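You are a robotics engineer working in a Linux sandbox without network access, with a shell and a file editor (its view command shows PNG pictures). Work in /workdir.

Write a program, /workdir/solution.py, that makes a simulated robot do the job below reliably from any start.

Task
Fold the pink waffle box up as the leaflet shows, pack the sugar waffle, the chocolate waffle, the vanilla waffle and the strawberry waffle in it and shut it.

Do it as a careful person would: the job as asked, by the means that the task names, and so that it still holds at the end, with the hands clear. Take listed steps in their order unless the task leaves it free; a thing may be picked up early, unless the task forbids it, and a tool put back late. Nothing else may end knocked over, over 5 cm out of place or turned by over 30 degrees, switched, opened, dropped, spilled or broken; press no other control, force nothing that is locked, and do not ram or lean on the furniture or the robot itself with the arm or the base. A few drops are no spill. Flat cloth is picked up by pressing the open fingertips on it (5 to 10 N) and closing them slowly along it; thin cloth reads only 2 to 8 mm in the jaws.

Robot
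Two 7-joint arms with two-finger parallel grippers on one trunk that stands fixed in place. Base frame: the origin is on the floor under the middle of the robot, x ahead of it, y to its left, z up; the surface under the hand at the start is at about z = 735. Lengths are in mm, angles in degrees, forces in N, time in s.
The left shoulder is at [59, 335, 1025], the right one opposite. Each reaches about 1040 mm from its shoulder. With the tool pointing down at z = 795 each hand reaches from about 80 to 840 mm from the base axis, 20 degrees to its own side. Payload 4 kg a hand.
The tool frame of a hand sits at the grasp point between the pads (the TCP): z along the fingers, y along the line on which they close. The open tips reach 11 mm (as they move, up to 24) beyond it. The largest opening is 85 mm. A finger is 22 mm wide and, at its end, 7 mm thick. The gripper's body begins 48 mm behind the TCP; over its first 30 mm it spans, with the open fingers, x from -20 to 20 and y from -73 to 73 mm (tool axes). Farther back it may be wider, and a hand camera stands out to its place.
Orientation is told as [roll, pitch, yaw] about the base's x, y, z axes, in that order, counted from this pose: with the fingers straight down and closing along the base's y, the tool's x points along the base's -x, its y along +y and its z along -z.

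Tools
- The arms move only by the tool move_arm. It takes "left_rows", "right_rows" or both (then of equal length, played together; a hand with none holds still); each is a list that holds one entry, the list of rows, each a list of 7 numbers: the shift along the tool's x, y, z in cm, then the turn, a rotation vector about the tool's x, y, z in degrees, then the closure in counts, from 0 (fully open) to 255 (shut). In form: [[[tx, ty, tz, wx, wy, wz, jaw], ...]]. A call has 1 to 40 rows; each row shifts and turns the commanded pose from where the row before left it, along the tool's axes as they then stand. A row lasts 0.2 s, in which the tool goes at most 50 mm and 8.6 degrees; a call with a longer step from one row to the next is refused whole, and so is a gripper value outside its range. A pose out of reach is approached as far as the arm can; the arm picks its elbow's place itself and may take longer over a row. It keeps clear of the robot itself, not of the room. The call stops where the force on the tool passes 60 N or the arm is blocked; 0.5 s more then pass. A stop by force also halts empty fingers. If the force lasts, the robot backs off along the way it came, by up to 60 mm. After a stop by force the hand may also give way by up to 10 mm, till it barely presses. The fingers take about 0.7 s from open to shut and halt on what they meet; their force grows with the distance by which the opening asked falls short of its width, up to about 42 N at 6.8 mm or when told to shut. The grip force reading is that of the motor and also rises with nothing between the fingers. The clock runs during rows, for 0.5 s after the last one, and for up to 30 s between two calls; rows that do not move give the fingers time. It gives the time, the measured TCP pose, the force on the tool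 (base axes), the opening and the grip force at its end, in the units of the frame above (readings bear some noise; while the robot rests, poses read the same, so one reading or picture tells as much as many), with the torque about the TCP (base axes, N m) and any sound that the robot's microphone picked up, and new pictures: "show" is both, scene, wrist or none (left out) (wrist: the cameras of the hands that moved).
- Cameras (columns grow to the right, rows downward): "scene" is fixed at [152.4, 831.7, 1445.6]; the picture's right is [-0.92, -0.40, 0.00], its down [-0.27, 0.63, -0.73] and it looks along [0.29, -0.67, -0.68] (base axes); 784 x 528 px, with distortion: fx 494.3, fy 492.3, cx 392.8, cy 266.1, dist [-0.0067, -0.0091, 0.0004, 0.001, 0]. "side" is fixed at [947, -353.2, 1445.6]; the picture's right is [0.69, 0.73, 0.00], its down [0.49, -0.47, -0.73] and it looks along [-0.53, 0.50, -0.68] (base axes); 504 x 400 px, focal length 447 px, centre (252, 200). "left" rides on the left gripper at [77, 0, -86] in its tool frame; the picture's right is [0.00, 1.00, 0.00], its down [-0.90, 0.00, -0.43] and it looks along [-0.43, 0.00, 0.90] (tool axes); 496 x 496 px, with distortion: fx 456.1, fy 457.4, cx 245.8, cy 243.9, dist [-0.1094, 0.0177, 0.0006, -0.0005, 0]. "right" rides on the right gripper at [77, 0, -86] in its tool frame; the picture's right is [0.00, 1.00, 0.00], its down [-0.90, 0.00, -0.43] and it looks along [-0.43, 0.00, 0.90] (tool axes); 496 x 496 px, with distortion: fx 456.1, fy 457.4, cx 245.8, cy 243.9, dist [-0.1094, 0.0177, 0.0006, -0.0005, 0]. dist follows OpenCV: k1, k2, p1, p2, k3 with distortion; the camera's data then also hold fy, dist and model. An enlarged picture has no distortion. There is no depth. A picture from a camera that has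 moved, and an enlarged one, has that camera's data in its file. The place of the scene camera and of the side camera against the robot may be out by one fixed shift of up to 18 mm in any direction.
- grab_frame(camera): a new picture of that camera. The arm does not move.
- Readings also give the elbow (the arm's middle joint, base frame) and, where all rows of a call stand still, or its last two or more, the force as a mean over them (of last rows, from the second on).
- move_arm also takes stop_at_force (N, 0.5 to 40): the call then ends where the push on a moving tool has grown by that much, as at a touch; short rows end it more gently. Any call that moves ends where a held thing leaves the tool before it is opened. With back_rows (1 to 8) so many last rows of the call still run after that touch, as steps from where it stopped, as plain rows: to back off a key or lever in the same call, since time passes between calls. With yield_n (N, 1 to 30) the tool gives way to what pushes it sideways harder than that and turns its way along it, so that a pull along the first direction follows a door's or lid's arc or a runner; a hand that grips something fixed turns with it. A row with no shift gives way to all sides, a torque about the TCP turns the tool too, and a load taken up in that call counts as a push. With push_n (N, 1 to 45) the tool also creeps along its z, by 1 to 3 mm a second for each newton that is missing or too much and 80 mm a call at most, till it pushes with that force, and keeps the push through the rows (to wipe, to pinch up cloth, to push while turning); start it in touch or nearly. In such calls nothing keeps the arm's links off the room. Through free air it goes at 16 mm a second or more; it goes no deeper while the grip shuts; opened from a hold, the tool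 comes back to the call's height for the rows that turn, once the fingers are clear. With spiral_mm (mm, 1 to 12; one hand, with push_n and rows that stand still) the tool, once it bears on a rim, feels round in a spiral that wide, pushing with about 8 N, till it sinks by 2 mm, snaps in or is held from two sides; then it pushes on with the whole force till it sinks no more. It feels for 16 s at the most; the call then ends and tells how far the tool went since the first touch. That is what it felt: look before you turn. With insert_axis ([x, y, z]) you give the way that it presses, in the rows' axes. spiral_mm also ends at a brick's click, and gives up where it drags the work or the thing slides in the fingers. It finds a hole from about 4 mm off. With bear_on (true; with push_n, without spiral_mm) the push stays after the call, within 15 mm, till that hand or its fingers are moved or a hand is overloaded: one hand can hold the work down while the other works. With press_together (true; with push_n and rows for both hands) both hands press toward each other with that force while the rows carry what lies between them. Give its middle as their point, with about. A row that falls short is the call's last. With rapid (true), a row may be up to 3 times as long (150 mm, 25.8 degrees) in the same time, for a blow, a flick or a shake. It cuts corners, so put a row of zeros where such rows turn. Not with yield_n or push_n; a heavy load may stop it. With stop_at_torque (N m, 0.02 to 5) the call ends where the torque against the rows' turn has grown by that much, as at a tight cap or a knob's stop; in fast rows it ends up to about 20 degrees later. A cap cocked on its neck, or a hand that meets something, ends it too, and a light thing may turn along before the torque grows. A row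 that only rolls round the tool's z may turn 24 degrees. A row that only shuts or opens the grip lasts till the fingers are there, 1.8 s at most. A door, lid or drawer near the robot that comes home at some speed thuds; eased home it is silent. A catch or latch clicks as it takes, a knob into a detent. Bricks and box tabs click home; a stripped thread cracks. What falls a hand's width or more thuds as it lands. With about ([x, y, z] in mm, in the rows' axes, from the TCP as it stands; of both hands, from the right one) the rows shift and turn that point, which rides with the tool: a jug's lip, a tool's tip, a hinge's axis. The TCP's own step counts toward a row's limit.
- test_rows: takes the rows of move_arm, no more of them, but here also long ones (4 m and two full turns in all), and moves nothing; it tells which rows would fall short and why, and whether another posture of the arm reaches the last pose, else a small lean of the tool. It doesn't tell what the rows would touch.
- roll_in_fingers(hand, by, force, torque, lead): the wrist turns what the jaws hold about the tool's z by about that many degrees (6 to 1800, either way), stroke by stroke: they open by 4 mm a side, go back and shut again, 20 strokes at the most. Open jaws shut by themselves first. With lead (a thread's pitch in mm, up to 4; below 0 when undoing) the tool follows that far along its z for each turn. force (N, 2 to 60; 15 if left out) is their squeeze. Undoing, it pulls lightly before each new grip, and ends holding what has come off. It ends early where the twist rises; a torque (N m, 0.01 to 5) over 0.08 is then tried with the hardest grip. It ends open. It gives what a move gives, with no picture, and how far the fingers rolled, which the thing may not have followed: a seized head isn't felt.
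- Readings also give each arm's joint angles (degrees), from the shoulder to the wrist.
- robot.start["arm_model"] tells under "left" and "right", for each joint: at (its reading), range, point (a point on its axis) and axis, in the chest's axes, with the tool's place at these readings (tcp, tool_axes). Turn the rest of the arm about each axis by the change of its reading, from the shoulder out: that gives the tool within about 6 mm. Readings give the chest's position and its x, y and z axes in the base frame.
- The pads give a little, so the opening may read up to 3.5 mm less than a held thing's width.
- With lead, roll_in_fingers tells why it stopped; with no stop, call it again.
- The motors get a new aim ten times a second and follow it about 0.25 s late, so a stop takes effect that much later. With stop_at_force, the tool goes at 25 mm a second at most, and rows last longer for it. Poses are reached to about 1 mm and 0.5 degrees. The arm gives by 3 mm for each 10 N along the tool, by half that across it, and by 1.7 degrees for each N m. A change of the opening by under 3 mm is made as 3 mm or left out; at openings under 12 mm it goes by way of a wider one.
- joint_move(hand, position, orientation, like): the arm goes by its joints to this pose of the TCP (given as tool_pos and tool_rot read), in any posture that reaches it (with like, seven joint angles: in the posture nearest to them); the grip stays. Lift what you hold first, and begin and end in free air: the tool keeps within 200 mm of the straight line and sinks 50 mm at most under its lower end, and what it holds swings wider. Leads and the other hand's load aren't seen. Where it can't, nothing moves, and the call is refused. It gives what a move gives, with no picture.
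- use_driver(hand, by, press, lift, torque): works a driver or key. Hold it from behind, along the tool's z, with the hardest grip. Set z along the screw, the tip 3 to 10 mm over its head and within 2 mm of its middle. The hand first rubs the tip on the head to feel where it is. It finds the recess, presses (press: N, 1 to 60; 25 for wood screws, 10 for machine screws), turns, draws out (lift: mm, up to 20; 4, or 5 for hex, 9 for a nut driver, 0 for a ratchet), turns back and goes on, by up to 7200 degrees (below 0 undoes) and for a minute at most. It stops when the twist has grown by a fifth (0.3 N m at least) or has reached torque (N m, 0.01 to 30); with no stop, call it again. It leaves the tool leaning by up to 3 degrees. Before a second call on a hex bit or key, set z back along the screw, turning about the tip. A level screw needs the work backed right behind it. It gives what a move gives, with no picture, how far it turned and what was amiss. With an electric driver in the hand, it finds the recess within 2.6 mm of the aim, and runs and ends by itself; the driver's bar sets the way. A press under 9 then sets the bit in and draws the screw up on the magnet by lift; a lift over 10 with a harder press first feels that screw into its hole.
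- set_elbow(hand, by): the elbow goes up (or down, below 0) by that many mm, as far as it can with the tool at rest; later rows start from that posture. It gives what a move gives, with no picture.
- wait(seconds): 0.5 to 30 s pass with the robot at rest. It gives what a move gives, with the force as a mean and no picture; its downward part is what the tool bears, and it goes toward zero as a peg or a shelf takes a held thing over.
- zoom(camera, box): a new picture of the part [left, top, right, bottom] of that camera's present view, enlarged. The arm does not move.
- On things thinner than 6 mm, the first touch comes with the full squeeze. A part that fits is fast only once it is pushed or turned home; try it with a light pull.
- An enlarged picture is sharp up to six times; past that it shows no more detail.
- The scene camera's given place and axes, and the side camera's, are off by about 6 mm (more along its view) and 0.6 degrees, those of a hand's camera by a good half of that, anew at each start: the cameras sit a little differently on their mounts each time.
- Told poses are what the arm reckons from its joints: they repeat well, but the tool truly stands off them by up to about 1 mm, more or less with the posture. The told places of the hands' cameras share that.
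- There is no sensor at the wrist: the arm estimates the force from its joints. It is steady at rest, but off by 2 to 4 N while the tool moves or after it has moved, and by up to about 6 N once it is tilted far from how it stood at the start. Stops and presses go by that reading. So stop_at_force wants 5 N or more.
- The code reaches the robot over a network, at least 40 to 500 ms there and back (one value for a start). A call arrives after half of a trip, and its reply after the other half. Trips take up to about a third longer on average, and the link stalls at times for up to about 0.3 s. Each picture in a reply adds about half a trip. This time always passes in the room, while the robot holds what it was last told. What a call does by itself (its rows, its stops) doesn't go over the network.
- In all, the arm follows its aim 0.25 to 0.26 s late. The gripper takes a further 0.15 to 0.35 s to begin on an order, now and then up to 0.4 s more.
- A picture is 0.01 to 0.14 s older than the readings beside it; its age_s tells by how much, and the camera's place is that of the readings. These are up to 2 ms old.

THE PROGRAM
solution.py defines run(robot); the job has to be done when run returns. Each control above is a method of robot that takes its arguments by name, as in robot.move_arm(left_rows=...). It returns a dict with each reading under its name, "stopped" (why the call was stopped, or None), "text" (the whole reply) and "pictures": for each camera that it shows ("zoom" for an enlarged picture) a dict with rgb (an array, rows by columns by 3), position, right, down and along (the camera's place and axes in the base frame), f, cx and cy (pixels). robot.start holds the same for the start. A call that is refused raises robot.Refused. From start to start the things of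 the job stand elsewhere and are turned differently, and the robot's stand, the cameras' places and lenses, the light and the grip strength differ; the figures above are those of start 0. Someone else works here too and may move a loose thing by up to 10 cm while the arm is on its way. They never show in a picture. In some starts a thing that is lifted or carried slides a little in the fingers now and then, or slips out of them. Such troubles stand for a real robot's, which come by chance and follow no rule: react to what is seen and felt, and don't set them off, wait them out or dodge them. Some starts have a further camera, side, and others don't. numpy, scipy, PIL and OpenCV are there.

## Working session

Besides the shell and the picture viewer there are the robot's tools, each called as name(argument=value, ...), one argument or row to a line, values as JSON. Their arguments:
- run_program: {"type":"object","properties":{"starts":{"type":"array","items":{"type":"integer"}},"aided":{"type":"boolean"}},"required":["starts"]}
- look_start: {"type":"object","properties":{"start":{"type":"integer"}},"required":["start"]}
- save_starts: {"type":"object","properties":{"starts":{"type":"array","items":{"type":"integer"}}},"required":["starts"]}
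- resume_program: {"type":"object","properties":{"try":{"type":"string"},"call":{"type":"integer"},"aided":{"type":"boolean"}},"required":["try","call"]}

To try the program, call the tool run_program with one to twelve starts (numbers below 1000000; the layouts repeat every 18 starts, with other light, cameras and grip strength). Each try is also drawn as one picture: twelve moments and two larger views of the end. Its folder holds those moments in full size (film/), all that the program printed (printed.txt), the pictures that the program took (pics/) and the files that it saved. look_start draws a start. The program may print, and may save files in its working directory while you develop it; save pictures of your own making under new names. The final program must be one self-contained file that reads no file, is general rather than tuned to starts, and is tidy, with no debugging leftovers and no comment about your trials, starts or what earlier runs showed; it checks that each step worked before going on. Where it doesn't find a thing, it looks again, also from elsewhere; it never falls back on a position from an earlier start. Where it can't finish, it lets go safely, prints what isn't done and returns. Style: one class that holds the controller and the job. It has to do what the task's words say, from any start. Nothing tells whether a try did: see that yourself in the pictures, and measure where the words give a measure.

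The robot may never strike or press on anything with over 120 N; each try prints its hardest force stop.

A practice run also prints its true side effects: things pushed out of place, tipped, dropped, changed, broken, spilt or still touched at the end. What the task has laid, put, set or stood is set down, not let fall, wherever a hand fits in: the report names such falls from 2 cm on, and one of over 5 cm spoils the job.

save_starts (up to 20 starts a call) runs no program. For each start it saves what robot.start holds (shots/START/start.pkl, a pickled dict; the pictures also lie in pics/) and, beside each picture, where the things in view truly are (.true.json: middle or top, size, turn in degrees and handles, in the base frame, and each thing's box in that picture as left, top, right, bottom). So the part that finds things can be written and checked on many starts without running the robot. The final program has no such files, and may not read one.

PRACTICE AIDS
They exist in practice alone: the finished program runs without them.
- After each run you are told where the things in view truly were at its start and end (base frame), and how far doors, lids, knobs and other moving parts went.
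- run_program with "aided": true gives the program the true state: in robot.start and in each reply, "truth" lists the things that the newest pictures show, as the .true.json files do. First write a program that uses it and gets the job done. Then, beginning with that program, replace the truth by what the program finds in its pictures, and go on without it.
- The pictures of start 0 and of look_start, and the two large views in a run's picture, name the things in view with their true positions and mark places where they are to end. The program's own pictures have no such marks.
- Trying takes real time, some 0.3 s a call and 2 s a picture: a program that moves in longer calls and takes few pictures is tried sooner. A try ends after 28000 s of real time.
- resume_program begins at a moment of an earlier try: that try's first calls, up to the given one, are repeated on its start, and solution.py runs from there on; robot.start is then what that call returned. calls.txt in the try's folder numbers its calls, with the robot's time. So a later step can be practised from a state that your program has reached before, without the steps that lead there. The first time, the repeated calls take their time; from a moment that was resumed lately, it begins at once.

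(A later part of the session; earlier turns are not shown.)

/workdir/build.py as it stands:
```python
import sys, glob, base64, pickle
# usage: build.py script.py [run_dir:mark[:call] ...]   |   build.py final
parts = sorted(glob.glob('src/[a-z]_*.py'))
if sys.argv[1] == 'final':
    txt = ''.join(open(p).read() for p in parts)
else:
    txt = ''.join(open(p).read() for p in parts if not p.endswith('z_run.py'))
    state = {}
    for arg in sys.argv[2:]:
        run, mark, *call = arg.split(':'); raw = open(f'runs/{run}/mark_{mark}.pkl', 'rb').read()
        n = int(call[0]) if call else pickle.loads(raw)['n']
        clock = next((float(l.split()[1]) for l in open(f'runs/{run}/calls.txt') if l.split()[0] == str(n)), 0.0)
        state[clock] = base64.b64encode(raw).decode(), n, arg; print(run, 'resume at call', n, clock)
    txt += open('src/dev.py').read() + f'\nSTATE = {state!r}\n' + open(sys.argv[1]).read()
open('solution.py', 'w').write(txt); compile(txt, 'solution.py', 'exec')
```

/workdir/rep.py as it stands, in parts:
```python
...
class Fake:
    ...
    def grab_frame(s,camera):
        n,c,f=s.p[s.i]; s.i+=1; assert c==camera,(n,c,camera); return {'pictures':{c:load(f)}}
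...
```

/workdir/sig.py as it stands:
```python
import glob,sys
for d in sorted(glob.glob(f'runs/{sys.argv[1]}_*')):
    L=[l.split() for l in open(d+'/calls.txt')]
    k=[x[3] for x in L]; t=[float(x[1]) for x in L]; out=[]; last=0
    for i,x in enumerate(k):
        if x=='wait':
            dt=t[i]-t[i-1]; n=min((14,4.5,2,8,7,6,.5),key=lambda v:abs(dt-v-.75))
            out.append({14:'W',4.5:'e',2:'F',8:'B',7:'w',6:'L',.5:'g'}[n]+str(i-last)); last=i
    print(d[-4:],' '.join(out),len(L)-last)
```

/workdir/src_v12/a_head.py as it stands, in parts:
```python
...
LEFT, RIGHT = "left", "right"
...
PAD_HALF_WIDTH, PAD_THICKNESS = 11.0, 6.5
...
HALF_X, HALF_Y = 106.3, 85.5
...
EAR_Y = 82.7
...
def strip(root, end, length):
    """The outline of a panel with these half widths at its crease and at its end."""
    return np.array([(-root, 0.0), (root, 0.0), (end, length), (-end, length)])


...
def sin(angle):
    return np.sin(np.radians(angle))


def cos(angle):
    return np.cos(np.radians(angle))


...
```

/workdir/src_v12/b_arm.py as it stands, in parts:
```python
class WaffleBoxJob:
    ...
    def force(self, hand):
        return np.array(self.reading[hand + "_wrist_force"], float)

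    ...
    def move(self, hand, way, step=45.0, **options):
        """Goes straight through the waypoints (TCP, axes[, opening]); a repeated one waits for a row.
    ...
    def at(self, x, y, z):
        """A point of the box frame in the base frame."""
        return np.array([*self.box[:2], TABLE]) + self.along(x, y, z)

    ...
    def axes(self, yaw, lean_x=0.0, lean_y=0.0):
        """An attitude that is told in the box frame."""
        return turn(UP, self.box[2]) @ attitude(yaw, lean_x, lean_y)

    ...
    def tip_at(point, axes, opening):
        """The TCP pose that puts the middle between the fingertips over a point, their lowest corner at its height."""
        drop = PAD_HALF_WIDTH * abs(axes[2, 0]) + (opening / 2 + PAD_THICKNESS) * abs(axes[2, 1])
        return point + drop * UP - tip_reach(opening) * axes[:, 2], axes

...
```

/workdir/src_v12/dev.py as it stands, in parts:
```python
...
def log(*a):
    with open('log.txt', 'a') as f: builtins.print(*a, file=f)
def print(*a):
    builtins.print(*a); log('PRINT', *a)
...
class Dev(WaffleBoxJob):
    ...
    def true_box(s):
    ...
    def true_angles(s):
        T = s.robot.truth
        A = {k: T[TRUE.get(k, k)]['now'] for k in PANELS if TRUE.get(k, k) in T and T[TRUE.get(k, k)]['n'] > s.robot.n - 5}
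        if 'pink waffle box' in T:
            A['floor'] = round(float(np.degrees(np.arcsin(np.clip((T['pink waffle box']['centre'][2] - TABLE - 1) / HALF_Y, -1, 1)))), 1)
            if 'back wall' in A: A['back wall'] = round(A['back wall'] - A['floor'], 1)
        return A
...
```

run_program(
  starts=[9000,9002,9004,9006,9008,9009,9011,9013,9015],
  aided=true,
)

```text
start 9000: the program ran to its end; ended at 900 s after 416 calls; force stops 0; side effects: none; picture: runs/126_start9000/film.png
truly, at the start (base frame, mm): pink waffle box middle [414.0, 246.0, 736.0], turned -14.0 degrees; sugar waffle middle [491.0, -230.0, 749.0], turned -38.0 degrees; pink waffle box inside top [414.0, 248.0, 737.0], turned -14.0 degrees; chocolate waffle middle [540.0, -171.0, 749.0], turned -43.0 degrees; vanilla waffle middle [404.0, -157.0, 749.0], turned -41.0 degrees; strawberry waffle middle [452.0, -98.0, 749.0], turned -37.0 degrees; pink waffle box right side middle [541.0, 214.0, 736.0], turned to 0.0 degrees (shut 90.0, open 0.0); pink waffle box right front ear middle [513.0, 106.0, 736.0], turned to -0.0 degrees (shut 90.0, open 0.0); waffle tray middle [472.0, -164.0, 741.0], turned -130.0 degrees; pink waffle box front wall middle [387.0, 139.0, 736.0], turned to -0.0 degrees (shut 90.0, open 0.0); pink waffle box wall top middle [380.0, 113.0, 736.0], turned to -0.0 degrees (shut 90.0, open 0.0); pink waffle box right back ear middle [567.0, 320.0, 736.0], turned to 0.0 degrees (shut 90.0, open 0.0); pink waffle box inner wall middle [374.0, 87.0, 736.0], turned to -0.0 degrees (shut 90.0, open 0.0); pink waffle box back wall middle [441.0, 353.0, 736.0], turned to -0.0 degrees (shut 90.0, open 0.0); waffle box leaflet middle [789.0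, 128.0, 868.0], turned -86.0 degrees; pink waffle box left side middle [287.0, 278.0, 736.0], turned to 0.0 degrees (shut 90.0, open 0.0)
truly, at the end (base frame, mm): pink waffle box middle [488.0, 100.0, 736.0], turned 0.0 degrees; sugar waffle middle [537.0, 146.0, 747.0], turned 1.0 degrees; pink waffle box inside top [488.0, 102.0, 737.0], turned 0.0 degrees; chocolate waffle middle [441.0, 146.0, 747.0], turned 1.0 degrees; vanilla waffle middle [537.0, 74.0, 747.0], turned 0.0 degrees; strawberry waffle middle [441.0, 74.0, 747.0], turned 0.0 degrees; pink waffle box wall top middle [488.0, 17.0, 785.0], turned to 85.2 degrees (shut 90.0, open 0.0); pink waffle box front wall middle [488.0, 14.0, 761.0], turned to 89.4 degrees (shut 90.0, open 0.0); pink waffle box inner wall middle [488.0, 20.0, 761.0], turned to 93.9 degrees (shut 90.0, open 0.0); pink waffle box lid flap middle [488.0, 24.0, 759.0], turned to 85.5 degrees (shut 90.0, open 0.0); pink waffle box right front ear middle [565.0, 17.0, 761.0], turned to 89.6 degrees (shut 90.0, open 0.0); pink waffle box left front ear middle [410.0, 17.0, 761.0], turned to 89.6 degrees (shut 90.0, open 0.0); pink waffle box lid middle [488.0, 106.0, 782.0], turned to 94.3 degrees (shut 90.0, open 0.0); pink waffle box right lid wing middle [591.0, 104.0, 763.0], turned to 88.3 degrees (shut 90.0, open 0.0); pink waffle box left lid wing middle [386.0, 104.0, 763.0], turned to 89.9 degrees (shut 90.0, open 0.0); pink waffle box right side middle [594.0, 100.0, 761.0], turned to 89.7 degrees (shut 90.0, open 0.0)
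truly, parts that move: pink waffle box right side turns from 90 (shut) to 0 (open) degrees: 0 at the start, 0 to 142.3 on the way, 89.7 at the end; pink waffle box right front ear turns from 90 (shut) to 0 (open) degrees: -0 at the start, -13.3 to 145.9 on the way, 89.6 at the end; pink waffle box front wall turns from 90 (shut) to 0 (open) degrees: -0 at the start, -0 to 90.7 on the way, 89.4 at the end; pink waffle box wall top turns from 90 (shut) to 0 (open) degrees: -0 at the start, -0 to 99.5 on the way, 85.2 at the end; pink waffle box right back ear turns from 90 (shut) to 0 (open) degrees: 0 at the start, -13.3 to 146.8 on the way, 89.4 at the end; pink waffle box inner wall turns from 90 (shut) to 0 (open) degrees: -0 at the start, -0 to 108.4 on the way, 93.9 at the end; pink waffle box back wall turns from 90 (shut) to 0 (open) degrees: -0 at the start, -0 to 90.5 on the way, 87.5 at the end; pink waffle box left side turns from 90 (shut) to 0 (open) degrees: 0 at the start, 0 to 142.8 on the way, 89 at the end
ALL DONE, clicks 2

start 9002: the program ran to its end; ended at 764 s after 418 calls; force stops 0; side effects: none; picture: runs/126_start9002/film.png
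truly, at the start (base frame, mm): pink waffle box middle [400.0, 254.0, 736.0], turned 9.0 degrees; sugar waffle middle [446.0, -116.0, 749.0], turned 158.0 degrees; pink waffle box inside top [400.0, 255.0, 737.0], turned 9.0 degrees; chocolate waffle middle [415.0, -185.0, 749.0], turned 153.0 degrees; vanilla waffle middle [551.0, -163.0, 749.0], turned 155.0 degrees; strawberry waffle middle [520.0, -232.0, 749.0], turned 159.0 degrees; pink waffle box right side middle [529.0, 274.0, 736.0], turned to 0.0 degrees (shut 90.0, open 0.0); pink waffle box right front ear middle [547.0, 164.0, 736.0], turned to -0.0 degrees (shut 90.0, open 0.0); pink waffle box front wall middle [418.0, 145.0, 736.0], turned to -0.0 degrees (shut 90.0, open 0.0); pink waffle box wall top middle [422.0, 118.0, 736.0], turned to -0.0 degrees (shut 90.0, open 0.0); waffle tray middle [483.0, -174.0, 741.0], turned 66.0 degrees; pink waffle box inner wall middle [426.0, 92.0, 736.0], turned to -0.0 degrees (shut 90.0, open 0.0); pink waffle box right back ear middle [511.0, 382.0, 736.0], turned to 0.0 degrees (shut 90.0, open 0.0); pink waffle box back wall middle [383.0, 362.0, 736.0], turned to -0.0 degrees (shut 90.0, open 0.0); waffle box leaflet middle [783.0, 182.0, 868.0], turned -90.0 degrees; pink waffle box left side middle [271.0, 233.0, 736.0], turned to 0.0 degrees (shut 90.0, open 0.0)
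truly, at the end (base frame, mm): pink waffle box middle [489.0, 75.0, 736.0], turned 0.0 degrees; sugar waffle middle [538.0, 121.0, 747.0], turned -179.0 degrees; pink waffle box inside top [489.0, 76.0, 737.0], turned 0.0 degrees; chocolate waffle middle [444.0, 119.0, 747.0], turned -179.0 degrees; vanilla waffle middle [539.0, 49.0, 747.0], turned -180.0 degrees; strawberry waffle middle [445.0, 49.0, 747.0], turned -179.0 degrees; pink waffle box wall top middle [489.0, -8.0, 785.0], turned to 84.2 degrees (shut 90.0, open 0.0); pink waffle box front wall middle [489.0, -11.0, 761.0], turned to 89.4 degrees (shut 90.0, open 0.0); pink waffle box inner wall middle [489.0, -5.0, 762.0], turned to 94.9 degrees (shut 90.0, open 0.0); pink waffle box lid flap middle [489.0, -1.0, 758.0], turned to 85.1 degrees (shut 90.0, open 0.0); pink waffle box right front ear middle [566.0, -8.0, 760.0], turned to 89.6 degrees (shut 90.0, open 0.0); pink waffle box left front ear middle [412.0, -9.0, 761.0], turned to 89.6 degrees (shut 90.0, open 0.0); pink waffle box lid middle [489.0, 81.0, 782.0], turned to 94.7 degrees (shut 90.0, open 0.0); pink waffle box right lid wing middle [591.0, 79.0, 762.0], turned to 90.2 degrees (shut 90.0, open 0.0); pink waffle box left lid wing middle [386.0, 78.0, 762.0], turned to 90.2 degrees (shut 90.0, open 0.0); pink waffle box right side middle [595.0, 75.0, 761.0], turned to 90.3 degrees (shut 90.0, open 0.0)
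truly, parts that move: pink waffle box right side turns from 90 (shut) to 0 (open) degrees: 0 at the start, 0 to 142.4 on the way, 90.3 at the end; pink waffle box right front ear turns from 90 (shut) to 0 (open) degrees: -0 at the start, -13.6 to 149.4 on the way, 89.6 at the end; pink waffle box front wall turns from 90 (shut) to 0 (open) degrees: -0 at the start, -0 to 90.7 on the way, 89.4 at the end; pink waffle box wall top turns from 90 (shut) to 0 (open) degrees: -0 at the start, -0 to 100 on the way, 84.2 at the end; pink waffle box inner wall turns from 90 (shut) to 0 (open) degrees: -0 at the start, -0 to 107.9 on the way, 94.9 at the end; pink waffle box right back ear turns from 90 (shut) to 0 (open) degrees: 0 at the start, -13.6 to 149.8 on the way, 89.5 at the end; pink waffle box back wall turns from 90 (shut) to 0 (open) degrees: -0 at the start, -0 to 91.1 on the way, 87.6 at the end; pink waffle box left side turns from 90 (shut) to 0 (open) degrees: 0 at the start, 0 to 143 on the way, 89 at the end
ALL DONE, clicks 2

start 9004: the program ran to its end; ended at 849 s after 419 calls; force stops 0; side effects: none; picture: runs/126_start9004/film.png
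truly, at the start (base frame, mm): pink waffle box middle [415.0, 73.0, 736.0], turned -7.0 degrees; sugar waffle middle [476.0, -308.0, 749.0], turned 18.0 degrees; pink waffle box inside top [416.0, 74.0, 737.0], turned -7.0 degrees; chocolate waffle middle [455.0, -235.0, 749.0], turned 13.0 degrees; vanilla waffle middle [367.0, -339.0, 749.0], turned 15.0 degrees; strawberry waffle middle [346.0, -266.0, 749.0], turned 19.0 degrees; pink waffle box front wall middle [402.0, -36.0, 736.0], turned to -0.0 degrees (shut 90.0, open 0.0); pink waffle box wall top middle [399.0, -63.0, 736.0], turned to -0.0 degrees (shut 90.0, open 0.0); pink waffle box inner wall middle [395.0, -90.0, 736.0], turned to -0.0 degrees (shut 90.0, open 0.0); pink waffle box left front ear middle [272.0, -22.0, 736.0], turned to -0.0 degrees (shut 90.0, open 0.0); pink waffle box left side middle [286.0, 89.0, 736.0], turned to 0.0 degrees (shut 90.0, open 0.0); pink waffle box right front ear middle [531.0, -54.0, 736.0], turned to -0.0 degrees (shut 90.0, open 0.0); pink waffle box right side middle [545.0, 57.0, 736.0], turned to 0.0 degrees (shut 90.0, open 0.0); waffle tray middle [411.0, -287.0, 741.0], turned -74.0 degrees; pink waffle box back wall middle [429.0, 182.0, 736.0], turned to -0.0 degrees (shut 90.0, open 0.0); pink waffle box left back ear middle [299.0, 197.0, 736.0], turned to 0.0 degrees (shut 90.0, open 0.0)
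truly, at the end (base frame, mm): pink waffle box middle [443.0, -53.0, 736.0], turned 0.0 degrees; sugar waffle middle [485.0, -9.0, 747.0], turned 0.0 degrees; pink waffle box inside top [443.0, -51.0, 737.0], turned 0.0 degrees; chocolate waffle middle [391.0, -9.0, 747.0], turned 0.0 degrees; vanilla waffle middle [486.0, -81.0, 747.0], turned 0.0 degrees; strawberry waffle middle [391.0, -81.0, 747.0], turned 0.0 degrees; pink waffle box wall top middle [443.0, -136.0, 785.0], turned to 84.3 degrees (shut 90.0, open 0.0); pink waffle box front wall middle [443.0, -139.0, 761.0], turned to 89.4 degrees (shut 90.0, open 0.0); pink waffle box inner wall middle [443.0, -133.0, 762.0], turned to 94.8 degrees (shut 90.0, open 0.0); pink waffle box lid flap middle [443.0, -128.0, 758.0], turned to 85.1 degrees (shut 90.0, open 0.0); pink waffle box left front ear middle [365.0, -136.0, 761.0], turned to 89.6 degrees (shut 90.0, open 0.0); pink waffle box lid middle [443.0, -46.0, 782.0], turned to 94.7 degrees (shut 90.0, open 0.0); waffle tray middle [411.0, -287.0, 741.0], turned -74.0 degrees; pink waffle box left lid wing middle [341.0, -49.0, 762.0], turned to 90.2 degrees (shut 90.0, open 0.0); pink waffle box left side middle [336.0, -53.0, 761.0], turned to 89.6 degrees (shut 90.0, open 0.0); pink waffle box right lid wing middle [545.0, -49.0, 762.0], turned to 89.0 degrees (shut 90.0, open 0.0)
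truly, parts that move: pink waffle box front wall turns from 90 (shut) to 0 (open) degrees: -0 at the start, -0 to 90.6 on the way, 89.4 at the end; pink waffle box wall top turns from 90 (shut) to 0 (open) degrees: -0 at the start, -0 to 99.8 on the way, 84.3 at the end; pink waffle box inner wall turns from 90 (shut) to 0 (open) degrees: -0 at the start, -0 to 107.1 on the way, 94.8 at the end; pink waffle box left front ear turns from 90 (shut) to 0 (open) degrees: -0 at the start, -17 to 147.2 on the way, 89.6 at the end; pink waffle box left side turns from 90 (shut) to 0 (open) degrees: 0 at the start, 0 to 143.4 on the way, 89.6 at the end; pink waffle box right front ear turns from 90 (shut) to 0 (open) degrees: -0 at the start, -12.1 to 145 on the way, 89.6 at the end; pink waffle box right side turns from 90 (shut) to 0 (open) degrees: 0 at the start, 0 to 141.7 on the way, 90.1 at the end; pink waffle box back wall turns from 90 (shut) to 0 (open) degrees: -0 at the start, -0.1 to 91 on the way, 87.6 at the end
ALL DONE, clicks 2

start 9006: the program ran to its end; ended at 802 s after 419 calls; force stops 0; side effects: none; picture: runs/126_start9006/film.png
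truly, at the start (base frame, mm): pink waffle box middle [450.0, 194.0, 736.0], turned -23.0 degrees; sugar waffle middle [549.0, -71.0, 749.0], turned 112.0 degrees; pink waffle box inside top [450.0, 195.0, 737.0], turned -23.0 degrees; chocolate waffle middle [478.0, -97.0, 749.0], turned 107.0 degrees; vanilla waffle middle [589.0, -178.0, 749.0], turned 109.0 degrees; strawberry waffle middle [518.0, -204.0, 749.0], turned 113.0 degrees; waffle tray middle [533.0, -138.0, 741.0], turned 20.0 degrees; pink waffle box right side middle [570.0, 143.0, 736.0], turned to 0.0 degrees (shut 90.0, open 0.0); pink waffle box back wall middle [493.0, 295.0, 736.0], turned to -0.0 degrees (shut 90.0, open 0.0); pink waffle box right back ear middle [613.0, 243.0, 736.0], turned to 0.0 degrees (shut 90.0, open 0.0); pink waffle box front wall middle [407.0, 92.0, 736.0], turned to -0.0 degrees (shut 90.0, open 0.0); pink waffle box right front ear middle [526.0, 40.0, 736.0], turned to -0.0 degrees (shut 90.0, open 0.0); pink waffle box wall top middle [396.0, 67.0, 736.0], turned to -0.0 degrees (shut 90.0, open 0.0); pink waffle box inner wall middle [386.0, 43.0, 736.0], turned to 0.0 degrees (shut 90.0, open 0.0); pink waffle box left side middle [330.0, 245.0, 736.0], turned to 0.0 degrees (shut 90.0, open 0.0); pink waffle box lid middle [534.0, 392.0, 736.0], turned to 0.0 degrees (shut 90.0, open 0.0)
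truly, at the end (base frame, mm): pink waffle box middle [476.0, 122.0, 736.0], turned -3.0 degrees; sugar waffle middle [524.0, 163.0, 747.0], turned 179.0 degrees; pink waffle box inside top [476.0, 124.0, 737.0], turned -3.0 degrees; chocolate waffle middle [428.0, 167.0, 747.0], turned 179.0 degrees; vanilla waffle middle [520.0, 92.0, 747.0], turned 178.0 degrees; strawberry waffle middle [426.0, 96.0, 747.0], turned 177.0 degrees; pink waffle box wall top middle [472.0, 39.0, 785.0], turned to 84.5 degrees (shut 90.0, open 0.0); pink waffle box front wall middle [472.0, 36.0, 761.0], turned to 89.4 degrees (shut 90.0, open 0.0); pink waffle box inner wall middle [473.0, 43.0, 761.0], turned to 94.6 degrees (shut 90.0, open 0.0); pink waffle box lid flap middle [473.0, 47.0, 759.0], turned to 85.5 degrees (shut 90.0, open 0.0); pink waffle box left front ear middle [395.0, 43.0, 761.0], turned to 89.6 degrees (shut 90.0, open 0.0); pink waffle box lid middle [476.0, 128.0, 782.0], turned to 94.3 degrees (shut 90.0, open 0.0); pink waffle box right front ear middle [549.0, 36.0, 760.0], turned to 89.6 degrees (shut 90.0, open 0.0); pink waffle box left lid wing middle [374.0, 130.0, 763.0], turned to 90.8 degrees (shut 90.0, open 0.0); pink waffle box right lid wing middle [578.0, 121.0, 763.0], turned to 90.1 degrees (shut 90.0, open 0.0); pink waffle box left side middle [370.0, 127.0, 761.0], turned to 89.5 degrees (shut 90.0, open 0.0)
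truly, parts that move: pink waffle box right side turns from 90 (shut) to 0 (open) degrees: 0 at the start, 0 to 141.8 on the way, 89.8 at the end; pink waffle box back wall turns from 90 (shut) to 0 (open) degrees: -0 at the start, -0 to 90.7 on the way, 87.6 at the end; pink waffle box right back ear turns from 90 (shut) to 0 (open) degrees: 0 at the start, -12.5 to 147.5 on the way, 89.4 at the end; pink waffle box front wall turns from 90 (shut) to 0 (open) degrees: -0 at the start, -0 to 90.1 on the way, 89.4 at the end; pink waffle box right front ear turns from 90 (shut) to 0 (open) degrees: -0 at the start, -12.5 to 146 on the way, 89.6 at the end; pink waffle box wall top turns from 90 (shut) to 0 (open) degrees: -0 at the start, -0 to 97.3 on the way, 84.5 at the end; pink waffle box inner wall turns from 90 (shut) to 0 (open) degrees: 0 at the start, 0 to 107.8 on the way, 94.6 at the end; pink waffle box left side turns from 90 (shut) to 0 (open) degrees: 0 at the start, 0 to 143.4 on the way, 89.5 at the end
ALL DONE, clicks 2

start 9008: the program ran to its end; ended at 716 s after 421 calls; force stops 0; side effects: none; picture: runs/126_start9008/film.png
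truly, at the start (base frame, mm): pink waffle box middle [407.0, 234.0, 736.0], turned -18.0 degrees; sugar waffle middle [494.0, -220.0, 749.0], turned -43.0 degrees; pink waffle box inside top [408.0, 236.0, 737.0], turned -18.0 degrees; chocolate waffle middle [548.0, -166.0, 749.0], turned -48.0 degrees; vanilla waffle middle [413.0, -140.0, 749.0], turned -46.0 degrees; strawberry waffle middle [467.0, -85.0, 749.0], turned -42.0 degrees; pink waffle box right side middle [531.0, 193.0, 736.0], turned to 0.0 degrees (shut 90.0, open 0.0); pink waffle box right back ear middle [565.0, 297.0, 736.0], turned to 0.0 degrees (shut 90.0, open 0.0); pink waffle box back wall middle [442.0, 339.0, 736.0], turned to -0.0 degrees (shut 90.0, open 0.0); pink waffle box right front ear middle [496.0, 87.0, 736.0], turned to -0.0 degrees (shut 90.0, open 0.0); pink waffle box front wall middle [373.0, 130.0, 736.0], turned to -0.0 degrees (shut 90.0, open 0.0); waffle tray middle [481.0, -153.0, 741.0], turned -135.0 degrees; pink waffle box wall top middle [364.0, 104.0, 736.0], turned to -0.0 degrees (shut 90.0, open 0.0); pink waffle box right lid wing middle [591.0, 404.0, 736.0], turned to 0.0 degrees (shut 90.0, open 0.0); pink waffle box lid middle [475.0, 439.0, 736.0], turned to 0.0 degrees (shut 90.0, open 0.0); pink waffle box inner wall middle [356.0, 79.0, 736.0], turned to -0.0 degrees (shut 90.0, open 0.0)
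truly, at the end (base frame, mm): pink waffle box middle [481.0, 115.0, 736.0], turned -3.0 degrees; sugar waffle middle [529.0, 158.0, 747.0], turned -1.0 degrees; pink waffle box inside top [481.0, 117.0, 737.0], turned -3.0 degrees; chocolate waffle middle [436.0, 162.0, 747.0], turned -2.0 degrees; vanilla waffle middle [527.0, 86.0, 747.0], turned -2.0 degrees; strawberry waffle middle [433.0, 90.0, 747.0], turned -2.0 degrees; pink waffle box wall top middle [477.0, 32.0, 785.0], turned to 84.2 degrees (shut 90.0, open 0.0); pink waffle box front wall middle [477.0, 29.0, 761.0], turned to 89.4 degrees (shut 90.0, open 0.0); pink waffle box inner wall middle [477.0, 35.0, 762.0], turned to 94.9 degrees (shut 90.0, open 0.0); pink waffle box lid flap middle [477.0, 40.0, 758.0], turned to 85.1 degrees (shut 90.0, open 0.0); pink waffle box right front ear middle [554.0, 29.0, 760.0], turned to 89.6 degrees (shut 90.0, open 0.0); pink waffle box left front ear middle [400.0, 36.0, 761.0], turned to 89.6 degrees (shut 90.0, open 0.0); pink waffle box lid middle [481.0, 121.0, 782.0], turned to 94.7 degrees (shut 90.0, open 0.0); pink waffle box right lid wing middle [583.0, 114.0, 762.0], turned to 89.9 degrees (shut 90.0, open 0.0); pink waffle box left lid wing middle [379.0, 123.0, 762.0], turned to 91.3 degrees (shut 90.0, open 0.0); pink waffle box right side middle [587.0, 110.0, 761.0], turned to 90.3 degrees (shut 90.0, open 0.0)
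truly, parts that move: pink waffle box right side turns from 90 (shut) to 0 (open) degrees: 0 at the start, 0 to 141.4 on the way, 90.3 at the end; pink waffle box right back ear turns from 90 (shut) to 0 (open) degrees: 0 at the start, -11.5 to 148.2 on the way, 89.5 at the end; pink waffle box back wall turns from 90 (shut) to 0 (open) degrees: -0 at the start, -0 to 91 on the way, 87.6 at the end; pink waffle box right front ear turns from 90 (shut) to 0 (open) degrees: -0 at the start, -11.5 to 145.9 on the way, 89.6 at the end; pink waffle box front wall turns from 90 (shut) to 0 (open) degrees: -0 at the start, -0 to 90.5 on the way, 89.4 at the end; pink waffle box wall top turns from 90 (shut) to 0 (open) degrees: -0 at the start, -0 to 99.7 on the way, 84.2 at the end; pink waffle box right lid wing turns from 90 (shut) to 0 (open) degrees: 0 at the start, 0 to 152.6 on the way, 89.9 at the end; pink waffle box lid turns from 90 (shut) to 0 (open) degrees: 0 at the start, -0.9 to 94.7 on the way, 94.7 at the end
ALL DONE, clicks 2

start 9009: the program ran to its end; ended at 892 s after 454 calls; force stops 0; side effects: none; picture: runs/126_start9009/film.png
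truly, at the start (base frame, mm): pink waffle box middle [389.0, 276.0, 736.0], turned -5.0 degrees; sugar waffle middle [453.0, -194.0, 749.0], turned -25.0 degrees; pink waffle box inside top [389.0, 278.0, 737.0], turned -5.0 degrees; chocolate waffle middle [487.0, -126.0, 749.0], turned -30.0 degrees; vanilla waffle middle [351.0, -143.0, 749.0], turned -28.0 degrees; strawberry waffle middle [385.0, -75.0, 749.0], turned -24.0 degrees; pink waffle box right side middle [519.0, 264.0, 736.0], turned to 0.0 degrees (shut 90.0, open 0.0); pink waffle box right front ear middle [509.0, 152.0, 736.0], turned to -0.0 degrees (shut 90.0, open 0.0); waffle box leaflet middle [736.0, 289.0, 868.0], turned -95.0 degrees; pink waffle box front wall middle [379.0, 167.0, 736.0], turned to -0.0 degrees (shut 90.0, open 0.0); pink waffle box wall top middle [376.0, 140.0, 736.0], turned to -0.0 degrees (shut 90.0, open 0.0); waffle tray middle [419.0, -135.0, 741.0], turned -117.0 degrees; pink waffle box right back ear middle [529.0, 373.0, 736.0], turned to 0.0 degrees (shut 90.0, open 0.0); pink waffle box inner wall middle [374.0, 113.0, 736.0], turned to -0.0 degrees (shut 90.0, open 0.0); pink waffle box back wall middle [399.0, 386.0, 736.0], turned to -0.0 degrees (shut 90.0, open 0.0); pink waffle box left side middle [259.0, 288.0, 736.0], turned to 0.0 degrees (shut 90.0, open 0.0)
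truly, at the end (base frame, mm): pink waffle box middle [479.0, 98.0, 736.0], turned -2.0 degrees; sugar waffle middle [527.0, 141.0, 747.0], turned -2.0 degrees; pink waffle box inside top [479.0, 100.0, 737.0], turned -2.0 degrees; chocolate waffle middle [434.0, 145.0, 747.0], turned -2.0 degrees; vanilla waffle middle [525.0, 70.0, 747.0], turned -2.0 degrees; strawberry waffle middle [431.0, 73.0, 747.0], turned -2.0 degrees; pink waffle box wall top middle [475.0, 15.0, 785.0], turned to 84.1 degrees (shut 90.0, open 0.0); pink waffle box front wall middle [475.0, 13.0, 761.0], turned to 89.4 degrees (shut 90.0, open 0.0); pink waffle box inner wall middle [475.0, 19.0, 762.0], turned to 95.0 degrees (shut 90.0, open 0.0); pink waffle box lid flap middle [475.0, 23.0, 758.0], turned to 85.1 degrees (shut 90.0, open 0.0); pink waffle box right front ear middle [552.0, 12.0, 760.0], turned to 89.6 degrees (shut 90.0, open 0.0); pink waffle box left front ear middle [398.0, 19.0, 761.0], turned to 89.6 degrees (shut 90.0, open 0.0); pink waffle box lid middle [479.0, 105.0, 782.0], turned to 94.7 degrees (shut 90.0, open 0.0); pink waffle box right lid wing middle [581.0, 98.0, 762.0], turned to 90.2 degrees (shut 90.0, open 0.0); pink waffle box left lid wing middle [377.0, 107.0, 762.0], turned to 91.4 degrees (shut 90.0, open 0.0); waffle tray middle [419.0, -135.0, 741.0], turned -117.0 degrees
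truly, parts that move: pink waffle box right side turns from 90 (shut) to 0 (open) degrees: 0 at the start, 0 to 142.4 on the way, 90.2 at the end; pink waffle box right front ear turns from 90 (shut) to 0 (open) degrees: -0 at the start, -13.7 to 145 on the way, 89.6 at the end; pink waffle box front wall turns from 90 (shut) to 0 (open) degrees: -0 at the start, -0 to 90.7 on the way, 89.4 at the end; pink waffle box wall top turns from 90 (shut) to 0 (open) degrees: -0 at the start, -0 to 99.2 on the way, 84.1 at the end; pink waffle box right back ear turns from 90 (shut) to 0 (open) degrees: 0 at the start, -13.7 to 146.9 on the way, 89.5 at the end; pink waffle box inner wall turns from 90 (shut) to 0 (open) degrees: -0 at the start, -0 to 107.5 on the way, 95 at the end; pink waffle box back wall turns from 90 (shut) to 0 (open) degrees: -0 at the start, -0.1 to 91.1 on the way, 87.6 at the end; pink waffle box left side turns from 90 (shut) to 0 (open) degrees: 0 at the start, 0 to 143.4 on the way, 88.9 at the end
ALL DONE, clicks 2

start 9011: the program ran to its end; ended at 762 s after 437 calls; force stops 0; side effects: none; picture: runs/126_start9011/film.png
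truly, at the start (base frame, mm): pink waffle box middle [405.0, 115.0, 736.0], turned 18.0 degrees; sugar waffle middle [406.0, -247.0, 749.0], turned 75.0 degrees; pink waffle box inside top [404.0, 116.0, 737.0], turned 18.0 degrees; chocolate waffle middle [334.0, -225.0, 749.0], turned 70.0 degrees; vanilla waffle middle [373.0, -356.0, 749.0], turned 72.0 degrees; strawberry waffle middle [300.0, -334.0, 749.0], turned 76.0 degrees; waffle tray middle [353.0, -290.0, 741.0], turned -17.0 degrees; pink waffle box front wall middle [440.0, 10.0, 736.0], turned to -0.0 degrees (shut 90.0, open 0.0); pink waffle box wall top middle [448.0, -15.0, 736.0], turned to -0.0 degrees (shut 90.0, open 0.0); pink waffle box right side middle [529.0, 156.0, 736.0], turned to 0.0 degrees (shut 90.0, open 0.0); pink waffle box right front ear middle [564.0, 50.0, 736.0], turned to -0.0 degrees (shut 90.0, open 0.0); pink waffle box inner wall middle [456.0, -41.0, 736.0], turned to -0.0 degrees (shut 90.0, open 0.0); pink waffle box back wall middle [370.0, 219.0, 736.0], turned to -0.0 degrees (shut 90.0, open 0.0); pink waffle box left side middle [281.0, 74.0, 736.0], turned to 0.0 degrees (shut 90.0, open 0.0); pink waffle box left front ear middle [316.0, -32.0, 736.0], turned to -0.0 degrees (shut 90.0, open 0.0); pink waffle box right back ear middle [494.0, 260.0, 736.0], turned to 0.0 degrees (shut 90.0, open 0.0)
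truly, at the end (base frame, mm): pink waffle box middle [487.0, 50.0, 736.0], turned 0.0 degrees; sugar waffle middle [535.0, 95.0, 747.0], turned 180.0 degrees; pink waffle box inside top [487.0, 51.0, 737.0], turned 0.0 degrees; chocolate waffle middle [441.0, 95.0, 747.0], turned -179.0 degrees; vanilla waffle middle [535.0, 22.0, 747.0], turned 180.0 degrees; strawberry waffle middle [440.0, 23.0, 747.0], turned -180.0 degrees; pink waffle box wall top middle [487.0, -34.0, 785.0], turned to 83.9 degrees (shut 90.0, open 0.0); pink waffle box front wall middle [487.0, -36.0, 761.0], turned to 89.4 degrees (shut 90.0, open 0.0); pink waffle box inner wall middle [487.0, -30.0, 762.0], turned to 95.2 degrees (shut 90.0, open 0.0); pink waffle box lid flap middle [487.0, -26.0, 758.0], turned to 85.1 degrees (shut 90.0, open 0.0); pink waffle box left front ear middle [410.0, -34.0, 761.0], turned to 89.6 degrees (shut 90.0, open 0.0); pink waffle box lid middle [487.0, 56.0, 782.0], turned to 94.7 degrees (shut 90.0, open 0.0); pink waffle box right front ear middle [565.0, -33.0, 761.0], turned to 89.6 degrees (shut 90.0, open 0.0); pink waffle box left lid wing middle [385.0, 53.0, 762.0], turned to 91.4 degrees (shut 90.0, open 0.0); pink waffle box left side middle [381.0, 49.0, 761.0], turned to 89.6 degrees (shut 90.0, open 0.0); pink waffle box right lid wing middle [589.0, 53.0, 762.0], turned to 90.0 degrees (shut 90.0, open 0.0)
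truly, parts that move: pink waffle box front wall turns from 90 (shut) to 0 (open) degrees: -0 at the start, -0 to 90.7 on the way, 89.4 at the end; pink waffle box wall top turns from 90 (shut) to 0 (open) degrees: -0 at the start, -0 to 98.9 on the way, 83.9 at the end; pink waffle box right side turns from 90 (shut) to 0 (open) degrees: 0 at the start, 0 to 142 on the way, 89.6 at the end; pink waffle box right front ear turns from 90 (shut) to 0 (open) degrees: -0 at the start, -12.9 to 148.1 on the way, 89.6 at the end; pink waffle box inner wall turns from 90 (shut) to 0 (open) degrees: -0 at the start, -0 to 108.4 on the way, 95.2 at the end; pink waffle box back wall turns from 90 (shut) to 0 (open) degrees: -0 at the start, -0 to 90.6 on the way, 87.6 at the end; pink waffle box left side turns from 90 (shut) to 0 (open) degrees: 0 at the start, 0 to 141.9 on the way, 89.6 at the end; pink waffle box left front ear turns from 90 (shut) to 0 (open) degrees: -0 at the start, -12.7 to 147.2 on the way, 89.6 at the end
Trying again: the waffle is not where it should be.
ALL DONE, clicks 2

start 9013: the program ran to its end; ended at 742 s after 418 calls; force stops 0; side effects: none; picture: runs/126_start9013/film.png
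truly, at the start (base frame, mm): pink waffle box middle [428.0, 208.0, 736.0], turned 12.0 degrees; sugar waffle middle [447.0, -195.0, 749.0], turned -66.0 degrees; pink waffle box inside top [428.0, 210.0, 737.0], turned 12.0 degrees; chocolate waffle middle [517.0, -167.0, 749.0], turned -71.0 degrees; vanilla waffle middle [405.0, -89.0, 749.0], turned -69.0 degrees; strawberry waffle middle [475.0, -61.0, 749.0], turned -65.0 degrees; waffle tray middle [461.0, -128.0, 741.0], turned -158.0 degrees; pink waffle box right side middle [556.0, 235.0, 736.0], turned to 0.0 degrees (shut 90.0, open 0.0); pink waffle box right front ear middle [579.0, 126.0, 736.0], turned to -0.0 degrees (shut 90.0, open 0.0); pink waffle box front wall middle [451.0, 100.0, 736.0], turned to -0.0 degrees (shut 90.0, open 0.0); pink waffle box wall top middle [457.0, 74.0, 736.0], turned to -0.0 degrees (shut 90.0, open 0.0); pink waffle box right back ear middle [533.0, 342.0, 736.0], turned to 0.0 degrees (shut 90.0, open 0.0); pink waffle box back wall middle [406.0, 316.0, 736.0], turned to -0.0 degrees (shut 90.0, open 0.0); pink waffle box inner wall middle [462.0, 48.0, 736.0], turned to -0.0 degrees (shut 90.0, open 0.0); pink waffle box left side middle [301.0, 181.0, 736.0], turned to 0.0 degrees (shut 90.0, open 0.0); waffle box leaflet middle [786.0, 79.0, 868.0], turned -86.0 degrees
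truly, at the end (base frame, mm): pink waffle box middle [477.0, 122.0, 736.0], turned -2.0 degrees; sugar waffle middle [529.0, 166.0, 747.0], turned -2.0 degrees; pink waffle box inside top [478.0, 123.0, 737.0], turned -2.0 degrees; chocolate waffle middle [434.0, 170.0, 747.0], turned -2.0 degrees; vanilla waffle middle [525.0, 95.0, 747.0], turned -2.0 degrees; strawberry waffle middle [430.0, 99.0, 747.0], turned -2.0 degrees; pink waffle box wall top middle [474.0, 39.0, 785.0], turned to 85.4 degrees (shut 90.0, open 0.0); pink waffle box front wall middle [474.0, 36.0, 761.0], turned to 89.4 degrees (shut 90.0, open 0.0); pink waffle box inner wall middle [474.0, 42.0, 761.0], turned to 93.7 degrees (shut 90.0, open 0.0); pink waffle box lid flap middle [474.0, 46.0, 758.0], turned to 85.1 degrees (shut 90.0, open 0.0); pink waffle box left front ear middle [397.0, 42.0, 761.0], turned to 89.6 degrees (shut 90.0, open 0.0); pink waffle box lid middle [478.0, 128.0, 782.0], turned to 94.7 degrees (shut 90.0, open 0.0); pink waffle box right front ear middle [551.0, 36.0, 760.0], turned to 89.6 degrees (shut 90.0, open 0.0); pink waffle box left lid wing middle [376.0, 130.0, 762.0], turned to 91.3 degrees (shut 90.0, open 0.0); pink waffle box right lid wing middle [580.0, 121.0, 762.0], turned to 90.2 degrees (shut 90.0, open 0.0); pink waffle box left side middle [371.0, 126.0, 761.0], turned to 89.6 degrees (shut 90.0, open 0.0)
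truly, parts that move: pink waffle box right side turns from 90 (shut) to 0 (open) degrees: 0 at the start, 0 to 142.9 on the way, 90.3 at the end; pink waffle box right front ear turns from 90 (shut) to 0 (open) degrees: -0 at the start, -14.7 to 146.4 on the way, 89.6 at the end; pink waffle box front wall turns from 90 (shut) to 0 (open) degrees: -0 at the start, -0 to 90.5 on the way, 89.4 at the end; pink waffle box wall top turns from 90 (shut) to 0 (open) degrees: -0 at the start, -0 to 99.7 on the way, 85.4 at the end; pink waffle box right back ear turns from 90 (shut) to 0 (open) degrees: 0 at the start, -14.7 to 146.9 on the way, 89.5 at the end; pink waffle box back wall turns from 90 (shut) to 0 (open) degrees: -0 at the start, -0.1 to 90.9 on the way, 87.6 at the end; pink waffle box inner wall turns from 90 (shut) to 0 (open) degrees: -0 at the start, -0 to 107.9 on the way, 93.7 at the end; pink waffle box left side turns from 90 (shut) to 0 (open) degrees: 0 at the start, 0 to 143.7 on the way, 89.6 at the end
ALL DONE, clicks 2

start 9015: the program ran to its end; ended at 935 s after 418 calls; force stops 0; side effects: none; picture: runs/126_start9015/film.png
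truly, at the start (base frame, mm): pink waffle box middle [418.0, 72.0, 736.0], turned -7.0 degrees; sugar waffle middle [403.0, -232.0, 749.0], turned 115.0 degrees; pink waffle box inside top [419.0, 74.0, 737.0], turned -7.0 degrees; chocolate waffle middle [333.0, -262.0, 749.0], turned 110.0 degrees; vanilla waffle middle [448.0, -337.0, 749.0], turned 112.0 degrees; strawberry waffle middle [378.0, -367.0, 749.0], turned 116.0 degrees; pink waffle box right side middle [548.0, 56.0, 736.0], turned to 0.0 degrees (shut 90.0, open 0.0); pink waffle box right back ear middle [561.0, 165.0, 736.0], turned to 0.0 degrees (shut 90.0, open 0.0); pink waffle box right front ear middle [534.0, -55.0, 736.0], turned to -0.0 degrees (shut 90.0, open 0.0); pink waffle box back wall middle [432.0, 182.0, 736.0], turned to -0.0 degrees (shut 90.0, open 0.0); pink waffle box front wall middle [405.0, -37.0, 736.0], turned to -0.0 degrees (shut 90.0, open 0.0); waffle box leaflet middle [797.0, 45.0, 868.0], turned -108.0 degrees; pink waffle box right lid wing middle [566.0, 275.0, 736.0], turned to 0.0 degrees (shut 90.0, open 0.0); pink waffle box wall top middle [402.0, -64.0, 736.0], turned to -0.0 degrees (shut 90.0, open 0.0); pink waffle box inner wall middle [398.0, -90.0, 736.0], turned to -0.0 degrees (shut 90.0, open 0.0); pink waffle box lid middle [445.0, 286.0, 736.0], turned to 0.0 degrees (shut 90.0, open 0.0)
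truly, at the end (base frame, mm): pink waffle box middle [488.0, 51.0, 736.0], turned 0.0 degrees; sugar waffle middle [539.0, 96.0, 747.0], turned 180.0 degrees; pink waffle box inside top [488.0, 53.0, 737.0], turned 0.0 degrees; chocolate waffle middle [440.0, 95.0, 747.0], turned -179.0 degrees; vanilla waffle middle [534.0, 24.0, 747.0], turned 180.0 degrees; strawberry waffle middle [438.0, 24.0, 747.0], turned -180.0 degrees; pink waffle box wall top middle [487.0, -32.0, 785.0], turned to 84.0 degrees (shut 90.0, open 0.0); pink waffle box front wall middle [487.0, -35.0, 761.0], turned to 89.4 degrees (shut 90.0, open 0.0); pink waffle box inner wall middle [487.0, -28.0, 762.0], turned to 95.1 degrees (shut 90.0, open 0.0); pink waffle box lid flap middle [487.0, -24.0, 758.0], turned to 85.1 degrees (shut 90.0, open 0.0); pink waffle box right front ear middle [564.0, -32.0, 760.0], turned to 89.6 degrees (shut 90.0, open 0.0); pink waffle box left front ear middle [410.0, -31.0, 761.0], turned to 89.6 degrees (shut 90.0, open 0.0); pink waffle box lid middle [488.0, 58.0, 782.0], turned to 94.7 degrees (shut 90.0, open 0.0); pink waffle box right lid wing middle [590.0, 54.0, 762.0], turned to 90.2 degrees (shut 90.0, open 0.0); pink waffle box left lid wing middle [386.0, 56.0, 762.0], turned to 91.0 degrees (shut 90.0, open 0.0); pink waffle box right side middle [594.0, 51.0, 761.0], turned to 90.2 degrees (shut 90.0, open 0.0)
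truly, parts that move: pink waffle box right side turns from 90 (shut) to 0 (open) degrees: 0 at the start, 0 to 140.8 on the way, 90.2 at the end; pink waffle box right back ear turns from 90 (shut) to 0 (open) degrees: 0 at the start, -10.4 to 147.4 on the way, 89.5 at the end; pink waffle box right front ear turns from 90 (shut) to 0 (open) degrees: -0 at the start, -10.4 to 146.2 on the way, 89.6 at the end; pink waffle box back wall turns from 90 (shut) to 0 (open) degrees: -0 at the start, -0 to 91 on the way, 87.6 at the end; pink waffle box front wall turns from 90 (shut) to 0 (open) degrees: -0 at the start, -0 to 90.6 on the way, 89.4 at the end; pink waffle box right lid wing turns from 90 (shut) to 0 (open) degrees: 0 at the start, 0 to 152.9 on the way, 90.2 at the end; pink waffle box wall top turns from 90 (shut) to 0 (open) degrees: -0 at the start, -0 to 99.7 on the way, 84 at the end; pink waffle box inner wall turns from 90 (shut) to 0 (open) degrees: -0 at the start, -0 to 107.9 on the way, 95.1 at the end
ALL DONE, clicks 2
```

```bash
cd /workdir && python3 build.py final; python3 - <<'E'
import re,glob,numpy as np,collections
S=collections.defaultdict(list)
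for f in sorted(glob.glob('runs/126_*/log.txt')):
    for l in open(f):
        m=re.match(r'== #(\d+) (.*) ok=(\w+) box \[(.*?)\] err \[(.*?)\] len (\d+) wood \[(.*?)\](.*)',l)
        if m:
            S[m[2]].append([*map(float,m[5].split()),float(m[6]),max(map(float,m[7].split())),m[3]=='True'])
            if m[3]!='True' or float(m[6])<600: print(f[5:18],l[:200].strip())
for k,v in S.items():
    v=np.array(v); print(f'{k:16s} n={len(v)} maxerr',np.abs(v[:,:3]).max(0),'minlen',v[:,3].min(),'maxwood',v[:,4].max())
E
for f in runs/126_*/log.txt; do grep '^== .* lid ' $f | tail -1 | cut -c1-200; done; python3 sig.py 126
```

```text
survey           n=9 maxerr [0.5 0.9 0.1] minlen 1545.0 maxwood 1.0
far wall         n=27 maxerr [1.  1.2 0.2] minlen 1530.0 maxwood 2.0
near wall        n=45 maxerr [0.8 1.2 0.3] minlen 1280.0 maxwood 1.0
back ears        n=27 maxerr [1.  1.3 0.4] minlen 1425.0 maxwood 3.0
front ears       n=29 maxerr [1.1 1.7 0.2] minlen 1470.0 maxwood 1.0
front wall       n=29 maxerr [1.  1.5 0.3] minlen 1445.0 maxwood 0.0
back wall        n=18 maxerr [1.2 2.3 0.4] minlen 1530.0 maxwood 0.0
far wing         n=45 maxerr [1.6 1.6 0.6] minlen 1005.0 maxwood 4.0
near wing        n=29 maxerr [1.3 1.8 0.3] minlen 840.0 maxwood 0.0
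flap             n=27 maxerr [1.1 2.6 0.4] minlen 730.0 maxwood 3.0
setting upright  n=18 maxerr [1.4 1.7 0.4] minlen 755.0 maxwood 8.0
packing          n=82 maxerr [2.1 1.6 0.5] minlen 995.0 maxwood 16.0
lid              n=27 maxerr [2.4 2.2 0.4] minlen 1175.0 maxwood 9.0
== #416 lid ok=True box [488.5 102.   -0. ] err [ 0.6  2.2 -0.1] len 2280 wood [0 0 3] fwa=88/89.4 bwa=90/? lid=93/94.3 cpu0.6
== #418 lid ok=True box [489.2  75.8   0.5] err [0.4 1.  0.4] len 2375 wood [0 0 0] fwa=89/89.4 rim=90/84.2 bwa=90/? lid=93/94.7 cpu0.5
== #419 lid ok=True box [440.9 -52.3  -0.1] err [-2.1  0.5 -0.1] len 1980 wood [0 0 0] fwa=88/89.4 rim=90/84.3 bwa=90/? lid=93/94.7 cpu0.6
== #419 lid ok=True box [476.2 122.3  -2.6] err [0.1 0.2 0.2] len 1175 wood [2 0 0] fwa=90/89.4 rim=91/84.5 bwa=90/? lid=88/94.3 cpu0.6
== #421 lid ok=True box [481.7 114.9  -2.4] err [ 0.7 -0.3  0.4] len 2165 wood [0 0 0] fwa=88/89.4 rim=90/84.2 bwa=90/? lid=112/94.7 cpu0.5
== #454 lid ok=True box [477.9  99.   -2.4] err [-0.9  0.7 -0. ] len 2080 wood [0 0 1] fwa=89/89.4 rim=90/84.1 bwa=90/? lid=93/94.7 cpu0.6
== #437 lid ok=True box [484.6  50.7  -0.1] err [-2.4  1.1 -0.2] len 1470 wood [2 1 2] fwa=89/89.4 iwa=90/95.2 bwa=90/? lid=93/94.7 cpu0.6
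== #418 lid ok=True box [476.9 122.2  -2.6] err [-0.2  0.4 -0.4] len 2265 wood [0 0 0] fwa=89/89.4 bwa=89/? lid=93/94.7 cpu0.6
== #418 lid ok=True box [486.6  51.7  -0.3] err [-1.1  0.4 -0.1] len 1380 wood [0 0 0] fwa=90/89.4 rim=90/84.0 iwa=90/95.1 bwa=89/? lid=88/94.7 cpu0.6
9000 W32 W36 e20 e4 e20 e4 F22 B28 w38 w25 w24 g33 g25 g25 g25 L48 7
9002 W32 W36 e21 e4 e20 e4 F22 B29 w37 w24 w25 g33 g26 g26 g25 L47 7
9004 W32 W35 e20 e4 e20 e4 F22 B28 w38 w24 w24 g34 g25 g25 g25 g3 L49 7
9006 W32 W36 e20 e4 e20 e4 F22 B29 w38 w24 w25 g33 g3 g25 g25 g25 L47 7
9008 W32 W36 e20 e4 e20 e4 F22 B28 w38 w24 w25 g33 g25 g26 g25 g3 L49 7
9009 W32 W35 e20 e4 e33 e4 F35 B28 w38 w37 w24 g33 g25 g25 g25 L49 7
9011 W32 W36 e20 e4 e20 e4 F22 B28 w39 w24 w24 g33 g25 g25 g46 L48 7
9013 W32 W35 e20 e4 e20 e4 F23 B29 w38 w24 w25 g33 g25 g25 g25 L49 7
9015 W32 W35 e21 e4 e20 e4 F22 B28 w38 w24 w24 g33 g25 g3 g25 g26 L47 7
```

```bash
cd /workdir && cat > exp_ear.py <<'E'
def script(j):
    j.watch = ('near wall', 'near back ear', 'back wall'); j.where = ()
    for c in ('scene', 'side'): j.robot.grab_frame(camera=c)
    j.box = j.true_box(); j.box = j.box + [-1.3, -1.5, -0.2]; j.opening = {LEFT: 22.0, RIGHT: 85.0}
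    side, end, hand = -1, 1, LEFT
    def pose(a, opening, gap=0.0, h=17.0, lean=0.0):
        pushing = min(1.0, a / 90.0)
        inward = 40 * sin(a) - (gap + 10.0) * (1 - pushing) - PAD_THICKNESS * (a <= 90) * pushing
        along = 40 * cos(a) + PAD_HALF_WIDTH * pushing
        middle = j.at(side * (HALF_X - inward + opening / 2), end * (EAR_Y + along), h)
        return (*j.tip_at(middle, j.axes(90, side * lean), opening), opening)
    for a in (0, 8, 15, 22, 30, 38):
        j.move(hand, [pose(a, 22.0)])
        for c in ('scene', 'side', 'left'): j.robot.grab_frame(camera=c)
        A = j.true_angles(); print(a, [A.get(k) for k in j.watch], j.force(LEFT))
    j.robot.zoom(camera='scene', box=[250, 120, 520, 330])
E
python3 build.py exp_ear.py 122_start8010:s:100
```

```text
122_start8010 resume at call 100 196.6
```

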